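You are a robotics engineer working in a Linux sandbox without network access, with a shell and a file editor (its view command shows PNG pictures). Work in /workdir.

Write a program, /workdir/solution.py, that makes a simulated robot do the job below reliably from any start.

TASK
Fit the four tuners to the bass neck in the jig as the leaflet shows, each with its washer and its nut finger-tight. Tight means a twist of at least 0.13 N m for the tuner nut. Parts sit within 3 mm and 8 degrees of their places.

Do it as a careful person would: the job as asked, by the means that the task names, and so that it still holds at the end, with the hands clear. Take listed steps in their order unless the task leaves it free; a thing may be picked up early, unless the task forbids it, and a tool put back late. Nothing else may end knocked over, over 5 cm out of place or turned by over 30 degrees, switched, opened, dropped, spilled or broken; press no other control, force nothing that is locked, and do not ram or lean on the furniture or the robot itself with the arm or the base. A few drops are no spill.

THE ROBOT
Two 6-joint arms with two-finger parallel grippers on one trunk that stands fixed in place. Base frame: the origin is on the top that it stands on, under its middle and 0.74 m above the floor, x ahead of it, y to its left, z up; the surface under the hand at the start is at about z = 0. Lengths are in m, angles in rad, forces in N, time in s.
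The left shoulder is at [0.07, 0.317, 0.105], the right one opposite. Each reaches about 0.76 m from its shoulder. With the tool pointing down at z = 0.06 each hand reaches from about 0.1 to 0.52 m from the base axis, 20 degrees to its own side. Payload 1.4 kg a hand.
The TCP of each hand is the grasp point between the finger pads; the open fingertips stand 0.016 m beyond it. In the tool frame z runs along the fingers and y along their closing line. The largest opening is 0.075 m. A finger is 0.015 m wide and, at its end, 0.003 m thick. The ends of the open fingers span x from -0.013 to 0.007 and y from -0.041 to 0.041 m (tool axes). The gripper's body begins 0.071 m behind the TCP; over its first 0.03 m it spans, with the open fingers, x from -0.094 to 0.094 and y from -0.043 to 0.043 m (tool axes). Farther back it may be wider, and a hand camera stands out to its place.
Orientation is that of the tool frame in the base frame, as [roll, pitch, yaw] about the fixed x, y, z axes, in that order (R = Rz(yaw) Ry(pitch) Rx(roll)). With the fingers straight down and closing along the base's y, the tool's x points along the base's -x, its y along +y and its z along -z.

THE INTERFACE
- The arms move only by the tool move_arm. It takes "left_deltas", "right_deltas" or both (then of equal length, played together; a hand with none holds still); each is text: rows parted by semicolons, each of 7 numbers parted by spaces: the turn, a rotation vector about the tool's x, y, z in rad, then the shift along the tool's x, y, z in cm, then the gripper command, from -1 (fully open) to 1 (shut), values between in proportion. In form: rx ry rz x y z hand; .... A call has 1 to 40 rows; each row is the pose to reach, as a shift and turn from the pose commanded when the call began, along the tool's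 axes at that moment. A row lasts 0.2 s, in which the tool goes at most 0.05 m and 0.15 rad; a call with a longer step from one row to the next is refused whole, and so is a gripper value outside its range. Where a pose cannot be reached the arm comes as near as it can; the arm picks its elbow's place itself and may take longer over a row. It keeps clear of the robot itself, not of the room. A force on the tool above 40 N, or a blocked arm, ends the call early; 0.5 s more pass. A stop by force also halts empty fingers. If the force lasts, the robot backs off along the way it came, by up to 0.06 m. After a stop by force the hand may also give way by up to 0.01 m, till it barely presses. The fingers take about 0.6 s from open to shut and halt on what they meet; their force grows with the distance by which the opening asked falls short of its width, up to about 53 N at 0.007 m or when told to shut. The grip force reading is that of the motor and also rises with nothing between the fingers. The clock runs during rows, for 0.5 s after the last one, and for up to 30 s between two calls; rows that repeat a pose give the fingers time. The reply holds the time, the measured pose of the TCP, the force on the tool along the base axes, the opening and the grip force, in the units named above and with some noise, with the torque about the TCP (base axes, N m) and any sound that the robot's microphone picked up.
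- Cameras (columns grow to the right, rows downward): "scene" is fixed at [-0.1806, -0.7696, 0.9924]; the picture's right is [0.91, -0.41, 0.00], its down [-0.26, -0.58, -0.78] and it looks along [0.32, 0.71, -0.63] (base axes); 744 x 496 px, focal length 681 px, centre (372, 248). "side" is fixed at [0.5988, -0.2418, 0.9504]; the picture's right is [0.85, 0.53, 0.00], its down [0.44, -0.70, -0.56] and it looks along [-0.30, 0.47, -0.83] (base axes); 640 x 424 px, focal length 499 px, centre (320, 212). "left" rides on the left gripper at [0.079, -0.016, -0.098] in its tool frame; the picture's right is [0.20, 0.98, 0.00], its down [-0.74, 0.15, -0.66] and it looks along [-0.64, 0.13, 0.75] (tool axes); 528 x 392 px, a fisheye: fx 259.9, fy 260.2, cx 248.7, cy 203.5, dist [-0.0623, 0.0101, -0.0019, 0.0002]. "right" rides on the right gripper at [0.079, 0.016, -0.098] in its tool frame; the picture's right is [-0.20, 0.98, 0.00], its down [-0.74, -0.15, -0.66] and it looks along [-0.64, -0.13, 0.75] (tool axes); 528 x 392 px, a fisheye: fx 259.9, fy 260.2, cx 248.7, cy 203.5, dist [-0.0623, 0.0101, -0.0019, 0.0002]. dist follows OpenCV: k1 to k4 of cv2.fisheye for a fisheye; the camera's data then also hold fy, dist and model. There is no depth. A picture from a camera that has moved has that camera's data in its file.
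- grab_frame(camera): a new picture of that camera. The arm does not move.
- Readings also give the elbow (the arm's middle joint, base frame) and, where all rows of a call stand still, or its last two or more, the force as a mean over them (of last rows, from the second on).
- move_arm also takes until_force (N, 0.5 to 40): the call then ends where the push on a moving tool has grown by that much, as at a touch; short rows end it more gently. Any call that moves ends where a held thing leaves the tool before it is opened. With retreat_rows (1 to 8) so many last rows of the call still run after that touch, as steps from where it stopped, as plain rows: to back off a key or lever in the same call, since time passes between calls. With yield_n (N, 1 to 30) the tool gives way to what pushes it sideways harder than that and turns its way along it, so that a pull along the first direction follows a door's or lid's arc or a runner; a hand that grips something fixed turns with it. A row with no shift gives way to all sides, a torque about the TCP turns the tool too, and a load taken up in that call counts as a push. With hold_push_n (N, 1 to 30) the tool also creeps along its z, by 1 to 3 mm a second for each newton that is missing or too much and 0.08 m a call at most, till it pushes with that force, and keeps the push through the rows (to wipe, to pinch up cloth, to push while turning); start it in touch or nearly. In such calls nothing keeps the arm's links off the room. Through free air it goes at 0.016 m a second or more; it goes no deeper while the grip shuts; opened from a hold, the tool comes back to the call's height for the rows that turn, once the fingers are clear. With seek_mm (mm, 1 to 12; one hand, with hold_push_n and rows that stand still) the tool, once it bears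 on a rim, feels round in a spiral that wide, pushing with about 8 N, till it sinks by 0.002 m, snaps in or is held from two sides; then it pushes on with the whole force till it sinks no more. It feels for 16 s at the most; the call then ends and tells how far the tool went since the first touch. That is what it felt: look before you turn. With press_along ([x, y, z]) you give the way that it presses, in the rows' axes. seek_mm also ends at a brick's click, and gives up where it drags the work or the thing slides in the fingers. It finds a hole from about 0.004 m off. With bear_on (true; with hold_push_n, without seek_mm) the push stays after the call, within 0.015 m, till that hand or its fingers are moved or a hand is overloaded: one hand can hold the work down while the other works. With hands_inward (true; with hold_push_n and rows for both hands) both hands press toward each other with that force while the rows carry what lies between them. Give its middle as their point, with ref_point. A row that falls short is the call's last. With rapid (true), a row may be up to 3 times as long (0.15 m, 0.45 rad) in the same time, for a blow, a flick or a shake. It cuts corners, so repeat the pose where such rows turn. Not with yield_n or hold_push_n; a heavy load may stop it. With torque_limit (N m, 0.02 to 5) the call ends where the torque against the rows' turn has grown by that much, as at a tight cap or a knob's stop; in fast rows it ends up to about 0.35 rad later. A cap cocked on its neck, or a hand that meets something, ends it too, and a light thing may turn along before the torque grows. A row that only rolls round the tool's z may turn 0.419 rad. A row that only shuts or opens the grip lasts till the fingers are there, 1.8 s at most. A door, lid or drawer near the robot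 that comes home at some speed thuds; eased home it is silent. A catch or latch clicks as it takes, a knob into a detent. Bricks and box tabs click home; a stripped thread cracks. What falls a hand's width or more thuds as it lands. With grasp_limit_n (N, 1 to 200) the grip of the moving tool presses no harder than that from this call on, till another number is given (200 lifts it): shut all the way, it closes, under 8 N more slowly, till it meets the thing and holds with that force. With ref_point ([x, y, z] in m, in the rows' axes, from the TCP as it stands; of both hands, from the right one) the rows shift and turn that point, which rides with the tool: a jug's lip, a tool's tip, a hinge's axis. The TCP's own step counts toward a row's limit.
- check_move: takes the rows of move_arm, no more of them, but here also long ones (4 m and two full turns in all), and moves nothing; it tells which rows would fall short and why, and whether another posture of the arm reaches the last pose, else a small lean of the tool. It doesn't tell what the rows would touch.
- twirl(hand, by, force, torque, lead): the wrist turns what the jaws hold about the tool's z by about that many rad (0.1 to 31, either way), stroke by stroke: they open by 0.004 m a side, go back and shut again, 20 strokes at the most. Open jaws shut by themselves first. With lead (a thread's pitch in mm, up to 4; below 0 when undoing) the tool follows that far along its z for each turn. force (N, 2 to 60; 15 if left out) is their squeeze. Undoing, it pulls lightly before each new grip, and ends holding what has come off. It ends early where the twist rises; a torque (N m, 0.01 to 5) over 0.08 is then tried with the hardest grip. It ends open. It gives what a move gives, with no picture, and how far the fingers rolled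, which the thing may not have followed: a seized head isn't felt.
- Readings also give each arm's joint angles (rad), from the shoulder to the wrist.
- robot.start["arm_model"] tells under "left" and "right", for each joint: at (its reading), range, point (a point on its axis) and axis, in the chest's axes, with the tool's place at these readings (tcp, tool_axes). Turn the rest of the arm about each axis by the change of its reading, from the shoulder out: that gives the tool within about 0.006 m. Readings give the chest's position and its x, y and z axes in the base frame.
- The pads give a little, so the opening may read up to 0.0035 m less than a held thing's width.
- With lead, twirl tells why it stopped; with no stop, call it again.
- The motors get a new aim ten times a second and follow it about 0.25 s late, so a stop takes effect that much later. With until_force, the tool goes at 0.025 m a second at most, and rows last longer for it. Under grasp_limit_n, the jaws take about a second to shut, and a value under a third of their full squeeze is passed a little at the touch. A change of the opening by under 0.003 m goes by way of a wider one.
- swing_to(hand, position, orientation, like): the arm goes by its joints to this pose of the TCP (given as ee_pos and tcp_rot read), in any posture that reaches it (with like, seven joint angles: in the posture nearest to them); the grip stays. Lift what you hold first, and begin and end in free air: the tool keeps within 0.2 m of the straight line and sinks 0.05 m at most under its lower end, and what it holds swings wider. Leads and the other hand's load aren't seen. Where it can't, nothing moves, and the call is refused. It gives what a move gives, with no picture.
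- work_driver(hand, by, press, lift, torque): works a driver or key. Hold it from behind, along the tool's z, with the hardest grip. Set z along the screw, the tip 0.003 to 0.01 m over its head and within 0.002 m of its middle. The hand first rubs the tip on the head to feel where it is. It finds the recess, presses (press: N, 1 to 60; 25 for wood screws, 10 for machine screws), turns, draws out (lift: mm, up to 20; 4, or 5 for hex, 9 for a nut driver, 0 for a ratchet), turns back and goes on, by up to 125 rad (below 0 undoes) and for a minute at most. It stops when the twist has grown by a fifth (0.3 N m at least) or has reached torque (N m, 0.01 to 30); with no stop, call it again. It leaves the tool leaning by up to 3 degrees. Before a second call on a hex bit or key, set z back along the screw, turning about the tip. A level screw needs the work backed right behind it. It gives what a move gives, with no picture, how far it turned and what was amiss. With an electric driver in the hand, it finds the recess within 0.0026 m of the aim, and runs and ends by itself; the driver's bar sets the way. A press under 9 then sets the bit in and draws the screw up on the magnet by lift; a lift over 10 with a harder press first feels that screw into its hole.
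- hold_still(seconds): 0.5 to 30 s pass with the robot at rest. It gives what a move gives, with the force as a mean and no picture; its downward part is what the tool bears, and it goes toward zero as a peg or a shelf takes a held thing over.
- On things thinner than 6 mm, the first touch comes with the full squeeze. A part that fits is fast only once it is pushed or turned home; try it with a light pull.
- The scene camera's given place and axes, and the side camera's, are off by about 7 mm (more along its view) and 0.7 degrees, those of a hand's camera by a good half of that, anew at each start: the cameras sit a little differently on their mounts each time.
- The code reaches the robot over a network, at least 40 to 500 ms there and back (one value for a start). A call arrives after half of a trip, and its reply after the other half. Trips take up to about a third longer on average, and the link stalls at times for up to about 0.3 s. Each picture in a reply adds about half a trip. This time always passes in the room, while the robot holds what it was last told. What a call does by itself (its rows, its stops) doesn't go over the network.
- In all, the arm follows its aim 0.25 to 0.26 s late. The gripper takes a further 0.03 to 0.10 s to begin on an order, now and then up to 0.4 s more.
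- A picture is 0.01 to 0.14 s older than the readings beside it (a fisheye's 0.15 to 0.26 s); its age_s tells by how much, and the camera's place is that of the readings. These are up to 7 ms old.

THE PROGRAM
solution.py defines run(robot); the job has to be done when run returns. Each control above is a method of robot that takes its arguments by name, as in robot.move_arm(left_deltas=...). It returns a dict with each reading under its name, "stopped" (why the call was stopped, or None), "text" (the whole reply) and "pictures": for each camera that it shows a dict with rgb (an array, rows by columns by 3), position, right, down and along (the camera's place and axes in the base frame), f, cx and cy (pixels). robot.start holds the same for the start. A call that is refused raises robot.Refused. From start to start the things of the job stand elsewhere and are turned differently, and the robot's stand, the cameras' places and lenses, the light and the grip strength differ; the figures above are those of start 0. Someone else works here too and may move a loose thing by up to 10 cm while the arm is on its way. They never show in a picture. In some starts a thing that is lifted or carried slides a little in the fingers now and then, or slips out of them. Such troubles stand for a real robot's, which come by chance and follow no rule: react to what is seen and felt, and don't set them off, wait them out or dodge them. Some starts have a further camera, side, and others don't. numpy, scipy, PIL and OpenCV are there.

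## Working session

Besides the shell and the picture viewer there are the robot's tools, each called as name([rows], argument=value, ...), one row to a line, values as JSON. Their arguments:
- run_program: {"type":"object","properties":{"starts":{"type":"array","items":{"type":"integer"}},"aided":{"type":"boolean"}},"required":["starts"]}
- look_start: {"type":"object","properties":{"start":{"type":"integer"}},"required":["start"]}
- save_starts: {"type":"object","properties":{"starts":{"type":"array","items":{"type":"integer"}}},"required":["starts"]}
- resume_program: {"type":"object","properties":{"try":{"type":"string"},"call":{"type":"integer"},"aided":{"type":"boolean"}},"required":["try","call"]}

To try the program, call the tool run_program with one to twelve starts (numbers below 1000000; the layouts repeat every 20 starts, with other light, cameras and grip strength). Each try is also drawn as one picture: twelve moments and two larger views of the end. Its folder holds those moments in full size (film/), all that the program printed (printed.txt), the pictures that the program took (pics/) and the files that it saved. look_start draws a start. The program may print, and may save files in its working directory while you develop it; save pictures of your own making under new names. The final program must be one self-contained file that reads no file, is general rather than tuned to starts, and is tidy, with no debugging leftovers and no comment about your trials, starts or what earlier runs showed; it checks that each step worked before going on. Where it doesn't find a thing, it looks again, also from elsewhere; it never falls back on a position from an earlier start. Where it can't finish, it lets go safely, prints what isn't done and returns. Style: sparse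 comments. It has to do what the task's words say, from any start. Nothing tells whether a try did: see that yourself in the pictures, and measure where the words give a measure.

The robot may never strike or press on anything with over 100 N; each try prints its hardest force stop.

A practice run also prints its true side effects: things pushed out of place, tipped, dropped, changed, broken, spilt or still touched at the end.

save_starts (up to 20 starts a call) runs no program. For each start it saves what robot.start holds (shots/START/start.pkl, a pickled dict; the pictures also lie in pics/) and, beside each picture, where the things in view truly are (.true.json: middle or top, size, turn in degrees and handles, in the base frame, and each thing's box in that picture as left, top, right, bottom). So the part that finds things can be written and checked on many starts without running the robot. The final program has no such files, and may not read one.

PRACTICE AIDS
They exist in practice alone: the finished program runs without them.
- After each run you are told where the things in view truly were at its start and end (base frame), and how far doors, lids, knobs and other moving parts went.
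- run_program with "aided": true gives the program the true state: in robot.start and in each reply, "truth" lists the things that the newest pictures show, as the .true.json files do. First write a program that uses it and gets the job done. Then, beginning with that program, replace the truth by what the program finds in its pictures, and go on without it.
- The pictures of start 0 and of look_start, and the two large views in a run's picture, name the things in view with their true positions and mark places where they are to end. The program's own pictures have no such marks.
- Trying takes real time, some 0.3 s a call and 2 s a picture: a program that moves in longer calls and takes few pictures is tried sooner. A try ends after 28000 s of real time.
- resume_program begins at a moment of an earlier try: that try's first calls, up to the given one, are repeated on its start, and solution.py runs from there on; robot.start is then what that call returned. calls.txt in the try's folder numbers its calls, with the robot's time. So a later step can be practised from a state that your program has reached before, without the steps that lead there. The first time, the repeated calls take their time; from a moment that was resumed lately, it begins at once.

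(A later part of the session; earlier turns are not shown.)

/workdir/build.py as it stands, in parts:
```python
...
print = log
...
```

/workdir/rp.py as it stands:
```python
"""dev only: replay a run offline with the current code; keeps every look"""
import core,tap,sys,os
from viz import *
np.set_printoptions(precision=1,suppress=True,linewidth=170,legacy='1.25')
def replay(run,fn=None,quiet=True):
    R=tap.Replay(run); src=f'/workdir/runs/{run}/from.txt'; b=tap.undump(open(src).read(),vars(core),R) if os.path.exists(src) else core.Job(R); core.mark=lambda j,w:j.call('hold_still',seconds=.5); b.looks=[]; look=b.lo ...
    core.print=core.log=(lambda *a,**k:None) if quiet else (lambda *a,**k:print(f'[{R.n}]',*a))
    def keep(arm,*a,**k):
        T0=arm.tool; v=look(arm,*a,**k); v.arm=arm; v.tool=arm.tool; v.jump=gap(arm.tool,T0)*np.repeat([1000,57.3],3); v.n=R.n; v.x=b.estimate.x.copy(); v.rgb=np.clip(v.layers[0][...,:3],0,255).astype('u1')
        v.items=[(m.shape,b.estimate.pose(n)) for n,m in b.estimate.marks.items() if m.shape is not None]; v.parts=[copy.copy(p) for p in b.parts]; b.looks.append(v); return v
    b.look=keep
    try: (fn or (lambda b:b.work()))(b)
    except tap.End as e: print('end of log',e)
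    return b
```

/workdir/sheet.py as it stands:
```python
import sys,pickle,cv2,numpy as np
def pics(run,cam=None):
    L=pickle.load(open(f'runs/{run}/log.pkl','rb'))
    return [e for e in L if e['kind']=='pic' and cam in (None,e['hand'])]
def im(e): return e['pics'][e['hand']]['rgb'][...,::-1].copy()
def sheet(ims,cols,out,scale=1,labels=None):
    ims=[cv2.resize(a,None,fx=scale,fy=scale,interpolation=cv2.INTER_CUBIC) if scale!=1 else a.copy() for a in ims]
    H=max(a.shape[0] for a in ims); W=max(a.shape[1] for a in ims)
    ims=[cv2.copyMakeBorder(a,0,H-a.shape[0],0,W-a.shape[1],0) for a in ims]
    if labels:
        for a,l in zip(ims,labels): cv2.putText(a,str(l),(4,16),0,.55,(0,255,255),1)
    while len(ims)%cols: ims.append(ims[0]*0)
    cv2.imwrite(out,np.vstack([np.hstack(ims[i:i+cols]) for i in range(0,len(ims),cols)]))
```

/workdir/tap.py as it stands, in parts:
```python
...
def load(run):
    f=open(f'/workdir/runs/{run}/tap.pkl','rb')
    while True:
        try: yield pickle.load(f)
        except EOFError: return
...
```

```bash
cd /workdir && grep -v " settle" runs/014_start16/log.txt | cut -c1-330
```

```text
[1 445] look right {'neck', 'board'}  [-0.  0. -0. -0.  0.  0.]
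[4 452] look right {'neck', 'board'}  [-0.2  0.1 -0.1 -0.   0.   0. ]
[4 452]  neck at [ 0.4 -1.3 25.9 -0.4 -0.   0.1]
[6 454] look right {'neck', 'board'}  [ 0.2 -0.2  0.1  0.  -0.  -0. ]
[6 454]  neck at [ 0.4 -1.3 25.6 -0.2 -0.1  0.1]
[7 455] MARK check_neck
[7 455] shift washer right [332.8 -64.7  15. ] 0 to [ 400. -140.    0.]
[9 462] look right {'neck', 'board'}  [ 0.3 -0.4 -0.2 -0.   0.  -0. ]
[9 462]  confirm washer 0.95 [ 0.1 -0.1  0.   0.  -0.   0. ]
[10 465]  down [0.8 1.3 2.3] [-0.3  0.1  0.8]
[12 469]  grip washer 23.6 [-0.6 -0.1 -0.4] [-0.8 -0.6 -0.1]
[15 476]  put [-0.2  0.6  1.5] [-0.2  0.7  1.1]
[18 482] fetch washer right 0.76 [ 400.4 -139.6    0. ] 0
[20 484] look right {'board'}  [ 0.2 -0.4 -0.2 -0.   0.  -0.1]
[20 484]  confirm washer 1.0 [ 0.7 -0.2 -0.  -0.   0.  -0. ]
[21 487]  down [0.9 0.7 1.6] [-1.5 -0.4  1.9]
[23 491]  grip washer 22.8 [ 0.1 -0.5  1.5] [-1.9 -0.8  0.1]
[26 496] look right {'neck', 'board'}  [-0.1  0.1  0.2  0.  -0.   0. ]
[26 496]  hold 0.67 [ 1.  -0.2  0.   0.1 -1.5 -0. ] 22.3
[28 502]  post 0 [ 0.6  0.8 -0.4  0.  -0.1  0.1] [ 0.7 -0.1  1.1]
[30 509]  down [-0.5  1.   4.8  0.2 -0.1 -0. ] [-0.7 -0.5  0.4]
[33 512] look right {'neck', 'board'}  [ 0.1  0.1  0.1  0.  -0.   0. ]
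[33 512]  washer 0 0.0 [0. 0. 0. 0. 0. 0.]
[34 513] MARK fit_washer
[34 513] shift washer right [331.6 -24.4  15. ] 0 to [ 400. -140.    0.]
[36 519] look right {'neck', 'board'}  [-0.1  0.1  0.2  0.  -0.   0. ]
[36 519]  confirm washer 0.97 [-0.3 -0.1  0.  -0.  -0.   0. ]
[37 522]  down [-0.7  1.   2.8] [-0.9  0.1  0.4]
[39 526]  grip washer 23.0 [-1.5 -0.5  0. ] [-2.1 -1.7  0.2]
[42 533]  put [0.4 2.  2.5] [0.2 0.6 0.3]
[46 543] fetch washer right 0.76 [ 399.5 -140.6    0. ] 0
[48 545] look right {'board'}  [-0.7  0.2 -0.3 -0.   0.1  0.1]
[48 545]  confirm washer 1.0 [ 0.6  0.3 -0.   0.   0.  -0. ]
[49 548]  down [1.2 2.3 3.2] [0.3 0.2 1.7]
[51 552]  grip washer 21.9 [0.9 0.9 1.3] [ 0.   0.1 -0.2]
[54 557] look right {'neck', 'board'}  [ 0.  -0.1 -0.  -0.   0.  -0. ]
[54 557]  hold 0.83 [ 2.  -0.1  0.3  0.3 -0.2  0. ] 21.9
[56 563]  post 1 [-0.2  0.3  0.  -0.1 -0.1  0.1] [0.3 1.4 0.5]
[58 570]  down [ 0.5  1.3  5.5  0.4 -0.1  0.2] [1.9 0.3 0.9]
[61 573] look right {'neck', 'board'}  [ 0.4  0.   0.2  0.  -0.1 -0.1]
[61 573]  washer 1 0.0 [0. 0. 0. 0. 0. 0.]
[62 574] MARK fit_washer
[62 574] shift washer left [330.1  15.9  15. ] 0 to [170.  20.   0.]
[65 584] look left {'board'} {'neck'} [ 0.1  0.1  0.1 -0.   0.   0. ]
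[65 584]  confirm washer 0.99 [-0.5  0.3  0.  -0.  -0.   0. ]
[66 586]  down [-1.6  0.2  0.6] [-0.6  0.5  0.7]
[68 591]  grip washer 23.7 [-0.7  0.2 -0.7] [-0.1  0.1  0.1]
[71 598]  put [0.5 0.7 2.1] [-0.3 -0.1  1.6]
[74 604] fetch washer right 0.77 [170.1  20.6   0. ] 0
[77 614] look right {'neck', 'board'}  [ 0.6 -0.5  0.2 -0.  -0.  -0.1]
[77 614]  confirm washer 1.0 [-1.3 -1.5 -0.  -0.   0.  -0. ]
[78 617]  down [1.1 0.8 1.8] [ 0.2 -0.6  1.2]
[81 625]  grip washer 21.9 [ 0.3 -0.3  1.6] [1.  1.8 1.4]
[84 630] look right {'neck', 'board'}  [ 0.1 -0.   0.2  0.  -0.   0. ]
[84 630]  hold 0.0 [ 1.   0.5  0.   0.5 -1.5 -0. ] 21.9
[87 639]  post 2 [ 0.4  0.6 -0.7  0.1 -0.2  0.1] [-0.4  0.1  2.2]
[90 650]  down [ 0.5  1.3  4.8  0.4 -0.1 -0.1] [1.3 0.6 0.1]
[93 653] look right {'neck', 'board'}  [-0.1  0.2  0.2  0.  -0.   0.1]
[93 653]  washer 2 0.0 [0. 0. 0. 0. 0. 0.]
[94 655] MARK fit_washer
[94 655] shift washer left [328.6  56.4  15. ] 0 to [170.  50.   0.]
[97 663] look left {'board'} {'neck'} [ 0.5  0.   0.2 -0.  -0.1  0. ]
[97 663]  confirm washer 0.96 [-0.3  0.5  0.  -0.  -0.   0. ]
[98 666]  down [-0.8 -0.3  2.1] [ 0.9 -0.1  0.1]
[100 670]  grip washer 23.7 [-0.4  0.9  0. ] [-0.8  0.6  0.1]
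[103 677]  put [-0.   0.6  0.2] [-0.3  0.3  1.3]
[105 680] fetch washer right 0.76 [170.3  49.8   0. ] 0
[108 690] look right {'neck', 'board'}  [ 0.1 -0.1  0.1 -0.  -0.  -0. ]
[108 690]  confirm washer 1.0 [-0.8 -0.3 -0.  -0.   0.  -0. ]
[109 692]  down [1.3 1.  2.8] [0.8 0.2 1.5]
[112 700]  grip washer 22.0 [0.4 0.2 1.5] [ 0.4 -0.2  0.2]
[115 705] look right {'neck', 'board'}  [ 0.  -0.   0.1  0.  -0.  -0. ]
[115 705]  hold 0.75 [ 0.2  0.2 -0.1  0.5 -1.3 -0. ] 22.0
[117 711]  post 3 [ 0.7  0.9 -0.6  0.  -0.2  0. ] [0.8 0.7 1.1]
[120 722]  down [ 0.2  0.3  5.9  0.3 -0.1 -0.2] [ 0.2  0.4 -0.3]
[123 725] look right {'neck', 'board'}  [ 0.1  0.3  0.2  0.1 -0.1  0. ]
[123 725]  washer 3 0.38 [-0.2  0.3 -0.  -0.1 -0.2  0. ]
[124 726] MARK fit_washer
[124 726] fetch nut right 0.06 [ 340.8 -113.4    0. ] 0
[126 729] look right {'neck', 'board'}  [ 0.4 -0.5 -0.1 -0.  -0.  -0.1]
[126 729]  confirm nut 0.93 [ 0.5 -0.1  0.   0.  -0.   3.1]
[127 732]  down [1.7 0.1 0.5] [ 0.4 -0.2  1.1]
[129 736]  grip nut 17.9 [ 0.1 -0.2  0.6] [-1.1 -0.9  0. ]
[132 741] look right {'neck', 'board'}  [-0.2  0.1  0.   0.   0.   0. ]
[132 741]  hold 0.0 [ 1.  -0.   0.2 -0.4  0.  -0.3] 17.9
[134 746]  post 0 [-0.3  0.1 -1.8 -0.1 -0.2  0.1] [-0.1  1.4  0.7]
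[138 758]  down [ 0.2  0.6  5.8  0.3  0.2 -0.4] [ 0.3 -0.2  1.2]
[140 759] MARK fit_nut
[141 825]  twirl [ 4.6 -6.6  3. ] [1.  0.4 0.9] 74.6 None ['fingers rolled: 1.955', 'strokes: 4']
[143 891]  twirl [-0.9 -7.2 10.3] [1.1 0.3 0. ] 74.89999999999999 None ['fingers rolled: 0.541', 'strokes: 2']
[145 943]  twirl [ -2.7 -18.    0.3] [0.2 0.  0.6] 0.1 the grip shut on nothing ['fingers rolled: 0.0', 'strokes: 0', 'stopped: the grip shut on nothing']
[147 945]  twirl [ -3.  -17.    0.5] [ 0.  -0.1  0.5] 0.1 the jaws are shut, and hold nothing ['fingers rolled: 0.0', 'strokes: 0', 'stopped: the jaws are shut, and hold nothing']
[149 947] MARK turn_nut
[149 947] END
```

```bash
cd /workdir && python - <<'E'
import tap
L=list(tap.load('014_start16'))
for n,(name,kw,r) in enumerate(L):
    if name=='twirl' and n<142 or n==140: print(n,name,kw,[l for l in r['text'].split('\n') if not l.startswith(('left_','chest'))])
import cv2,numpy as np
from sheet import sheet
ims=[(n,r['pictures']['right']['rgb'][...,::-1]) for n,(name,kw,r) in enumerate(L) if name=='grab_frame' and n in (33,84,123,132,137,139,142,144,146)]
sheet([a[20:260,130:370] for n,a in ims],5,'v/a.png',1.3,[n for n,a in ims])
E
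```

```text
140 hold_still {'seconds': 0.5} ['time_s: 758.8', 'right_ee_pos: [0.2845, -0.1975, 0.0634]', 'right_tcp_rot: [3.136, -0.07, -2.618]', 'right_force: [0.5, 0.4, 0.3]', 'right_mean force: [0.08, 0.49, 1.15]', 'right_torque: [-0.01, -0.08, 0.04]', 'right_width: 0.0179', 'right_grip_force: 52.7', 'right_joint angles: [0.443, 0.166, 0.0, 1.906, 1.14, 1.573, -0.079]', 'right_elbow: [0.1182, -0.2739, 0.3666]']
141 twirl {'hand': 'right', 'by': 3, 'torque': 0.2, 'lead': 1} ['time_s: 825.1', 'right_ee_pos: [0.2852, -0.1977, 0.0536]', 'right_tcp_rot: [-3.103, 0.029, 1.36]', 'right_force: [1.5, -0.2, 0.8]', 'right_mean force: [1.04, 0.39, 0.86]', 'right_torque: [-0.01, 0.07, 0.05]', 'right_width: 0.0746', 'right_grip_force: 0.0', 'right_joint angles: [0.274, -0.099, 0.0, 2.203, 1.086, 1.58, 2.056]', 'right_elbow: [0.0542, -0.3016, 0.3669]', 'fingers rolled: 1.955', 'strokes: 4']
```

View /workdir/v/a.png

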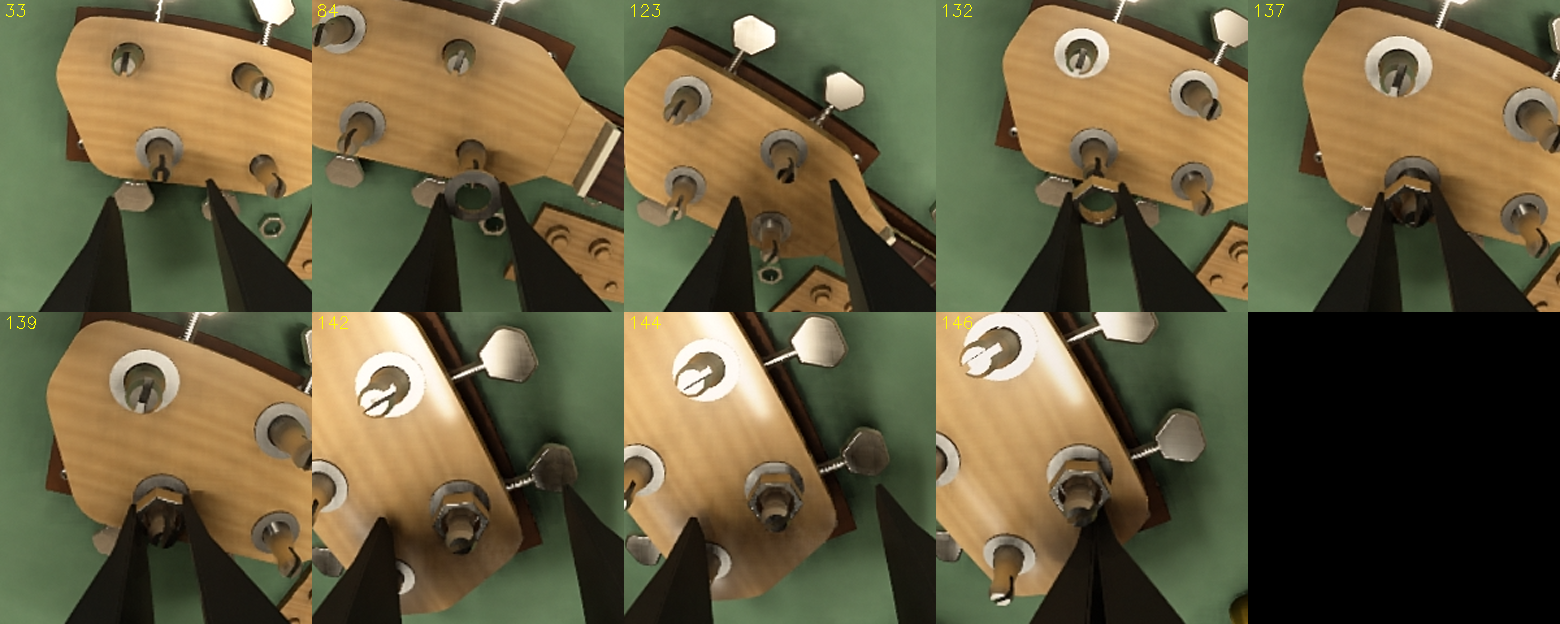

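```bash
cd /workdir
python - <<'E'
import json,glob
seen={}
for f in glob.glob('shots/*/pics/*.true.json')[:40]:
    for t in json.load(open(f))['things']:
        seen.setdefault(t['name'],t)
for k,t in seen.items(): print(k,{a:b for a,b in t.items() if a in('size','centre','top','yaw')})
E
grep -hE " put| grip tuner" runs/013_start1[56]/log.txt | cut -c1-90 | head -30; cat tmp/det.py | head -30
```

```text
bass neck {'centre': [0.471, 0.014, 0.016], 'size': [0.528, 0.088, 0.031], 'yaw': -89.0}
bass tuner {'centre': [0.197, 0.366, 0.027], 'size': [0.037, 0.066, 0.054], 'yaw': 38.0}
tuner washer {'centre': [0.338, 0.075, 0.016], 'size': [0.025, 0.025, 0.002], 'yaw': 90.0}
tuner nut {'centre': [0.287, 0.115, 0.01], 'size': [0.019, 0.022, 0.007], 'yaw': 82.0}
scrap tray {'centre': [0.392, -0.395, 0.016], 'size': [0.09, 0.14, 0.032], 'yaw': -90.0}
blown tube {'centre': [0.247, -0.405, 0.052], 'size': [0.032, 0.032, 0.086], 'yaw': -90.0}
tube rest {'centre': [0.247, -0.405, 0.01], 'size': [0.07, 0.06, 0.02], 'yaw': -90.0}
thumb nut {'centre': [0.297, -0.454, 0.067], 'size': [0.025, 0.025, 0.015], 'yaw': -90.0}
[30 54]  grip tuner 12.7 [ 0.4 -0.1  1.4] [-1.3  1.1  1.6]
[33 61]  put [ 0.9 -1.   1.1] [-0.3  0.3  1.7]
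[40 78]  grip tuner 12.6 [0.2 0.8 2.2] [0.3 0.6 2. ]
[56 114]  grip tuner 12.7 [ 0.9 -1.2  0.9] [-0.8 -0.   1. ]
[59 121]  put [ 1.2 -1.1  0.9] [-0.4  0.6  0.7]
[66 138]  grip tuner 12.6 [-1.4  0.4  2.2] [-0.1  0.3  2. ]
[83 177]  grip tuner 12.7 [0.6 1.1 1.1] [0.  0.2 1.1]
[86 185]  put [ 0.4 -0.7  0.5] [-0.7 -0.6  0.1]
[93 201]  grip tuner 12.7 [0.6 0.2 1.8] [0.7 0.8 2.5]
[110 239]  grip tuner 12.6 [0.9 0.3 0.7] [-0.3 -0.1  2.4]
[113 247]  put [ 0.  -1.   0.3] [0.4 0.1 0.8]
[120 264]  grip tuner 12.6 [0.3 0.1 1.7] [0.5 0.7 3.1]
[141 306]  grip tuner 12.7 [-0.5 -0.4  0. ] [1.2 0.2 2.6]
[161 343]  grip tuner 12.8 [-0.2 -1.2  0.7] [-1.1 -0.8  3.3]
[176 370]  grip tuner 12.7 [-0.8  0.8  0.5] [-0.5  0.3  1.8]
[196 407]  grip tuner 12.9 [ 1.  -0.8  0.5] [-0.5 -0.7  2.6]
[211 435]  grip tuner 12.6 [-0.1 -0.9  1.2] [ 0.6 -0.2  3.4]
[30 53]  grip tuner 12.4 [-0.4 -0.1 -0. ] [-0.2  0.6  1. ]
[33 60]  put [ 0.9 -1.1  1.6] [ 0.1  0.1 -0.4]
[43 87]  grip tuner 12.5 [0.7 1.3 2.2] [0.4 0.8 0.9]
[60 125]  grip tuner 12.7 [0.9 0.6 1.9] [0.4 0.2 2.3]
[63 133]  put [ 1.  -1.3 15.6] [ 0.9 -2.6 15.1]
[74 165]  grip tuner 12.7 [0.1 0.7 1. ] [ 0.1 -0.8 -0.1]
[90 200]  grip tuner 12.5 [0.3 0.6 1.3] [ 0.3 -0.2  2.3]
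[93 209]  put [ 0.2 -0.3  0.8] [ 1.3 -2.2  2.8]
[100 224]  grip tuner 12.6 [ 0.2 -0.1  1.2] [-0.6 -1.5  0.7]
[117 262]  grip tuner 12.9 [ 0.5 -0.4 -0.2] [0.8 0.1 0.6]
[120 271]  put [1.6 0.8 1.7] [-0.2  0.7  0.2]
[129 296]  grip tuner 12.4 [0.3 0.3 1.4] [-0.2 -0.3  0.2]
import sys,time; sys.path.insert(0,'/workdir')
from rp import *
from multiprocessing import Pool
def bench(run):
    E,L=pickle.load(open(f'tmp/sv_{run}.pkl','rb')); V=[]
    for d in L:
        v=View.__new__(View); v.__dict__.update(d); v.metal=v.metal.astype('f4'); v.table=v.table.astype('f4'); v.layers=[l.astype('f4') for l in v.layers]; V.append(v)
    b=Bench.__new__(Bench); b.estimate=E; b.parts=[]; b.ground=False; return b,V
def f(run):
    st=int(run.split('start')[1]); b,V=bench(run); t=time.time(); G=b.discover(V); out=[f'{st} {time.time()-t:.1f}s',str(np.round(np.array(G)[:5,:2]*1000).astype(int).tolist() if G else '')+str(len(G))]
    C=toworld(st,{'neck':b.estimate.pose('neck')})
    for kind,name in ((Tuner,'bass tuner'),(Washer,'tuner washer'),(Nut,'tuner nut')):
        L=[p for p in b.parts if p.kind is kind]
        for tr in truth(st,name):
            c=at(C,tr['centre']); mid=lambda p: at(p.T,(.0205,-.006,.027)) if kind is Tuner else p.middle
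            p=min(L,key=lambda p:norm(mid(p)-c),default=None)
            if p is None or norm(mid(p)-c)>.014: out.append(f'MISS {kind.name}{c*1000} t{tr["tilt"]}'); continue
            L.remove(p)
            if tilt_of(p.T)>.05 or 3<tr['tilt']<177 or abs(mid(p)[2]-c[2])>.002: out.append(f'{kind.name} dz{(mid(p)-c)[2]*1000:.1f} t{tilt_of(p.T)/DEG:.0f}/{tr["tilt"]} g{p.merit:.0f}')
        out+=[f'FALSE {kind.name}{p.middle*1000} t{tilt_of(p.T)/DEG:.0f} g{p.merit:.0f}' for p in L]
    return ' | '.join(out)
if __name__=='__main__': print(*Pool(2).map(f,[g[7:-4] for g in sorted(glob.glob('tmp/sv_*.pkl'))]),sep='\n')
```

```bash
cd /workdir && ls && wc -l src/* && cat build.py
```

```text
Q.pkl
__pycache__
ba.py
ba0.pkl
ba1.pkl
ba2.py
build.py
cam.py
core.py
dev.py
dims.pkl
edges.py
err.py
err2.py
err3.py
fake.py
fing.py
kin.py
mkviews.py
models.py
pics
rp.py
runs
sheet.py
shots
solution.py
src
start0
t1.py
t2.py
t3.py
tap.py
tmp
v
views.pkl
viz.py
  162 src/a_geo.py
  274 src/b_view.py
  138 src/b_wparts.py
  106 src/c_estimate.py
  161 src/d_arm.py
  172 src/e_bench.py
  214 src/f_hands.py
  260 src/g_job.py
 1487 total
import glob,sys
def source(): return '\n\n'.join(open(f).read().rstrip('\n')+'\n' for f in sorted(glob.glob('/workdir/src/*.py')))
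DEV='''

import sys, traceback
sys.path.insert(0, '/workdir')
import tap
_run, _log, _say = run, None, print
np.set_printoptions(precision=1, suppress=True, linewidth=170, legacy='1.25')
def log(*a, **k):
    _say(f'[{_tap.n} {_tap.t:.0f}]', *a, file=_log, flush=True)
print = log
def mark(job, what):
    job.call('hold_still', seconds=.5)
    tap.dump(job, globals(), f'ck_{_tap.t:.1f}.pkl')
    log('MARK', what)
def run(robot):
    global _tap, _log
    import os
    _tap, _log = tap.Tap(robot), open('log.txt', 'w')
    try:
        if _tap.t > 1:
            name = tap.checkpoint_for(_tap.t, os.getcwd().split('start')[-1])
            open('from.txt', 'w').write(name)
            tap.undump(name, globals(), _tap).work()
        else:
            _run(_tap)
        log('END')
    except Exception:
        log(traceback.format_exc())
'''
if __name__=='__main__':
    open('/workdir/core.py','w').write(source())
    if 'dev' in sys.argv: open('/workdir/solution.py','w').write(source()+DEV)
```

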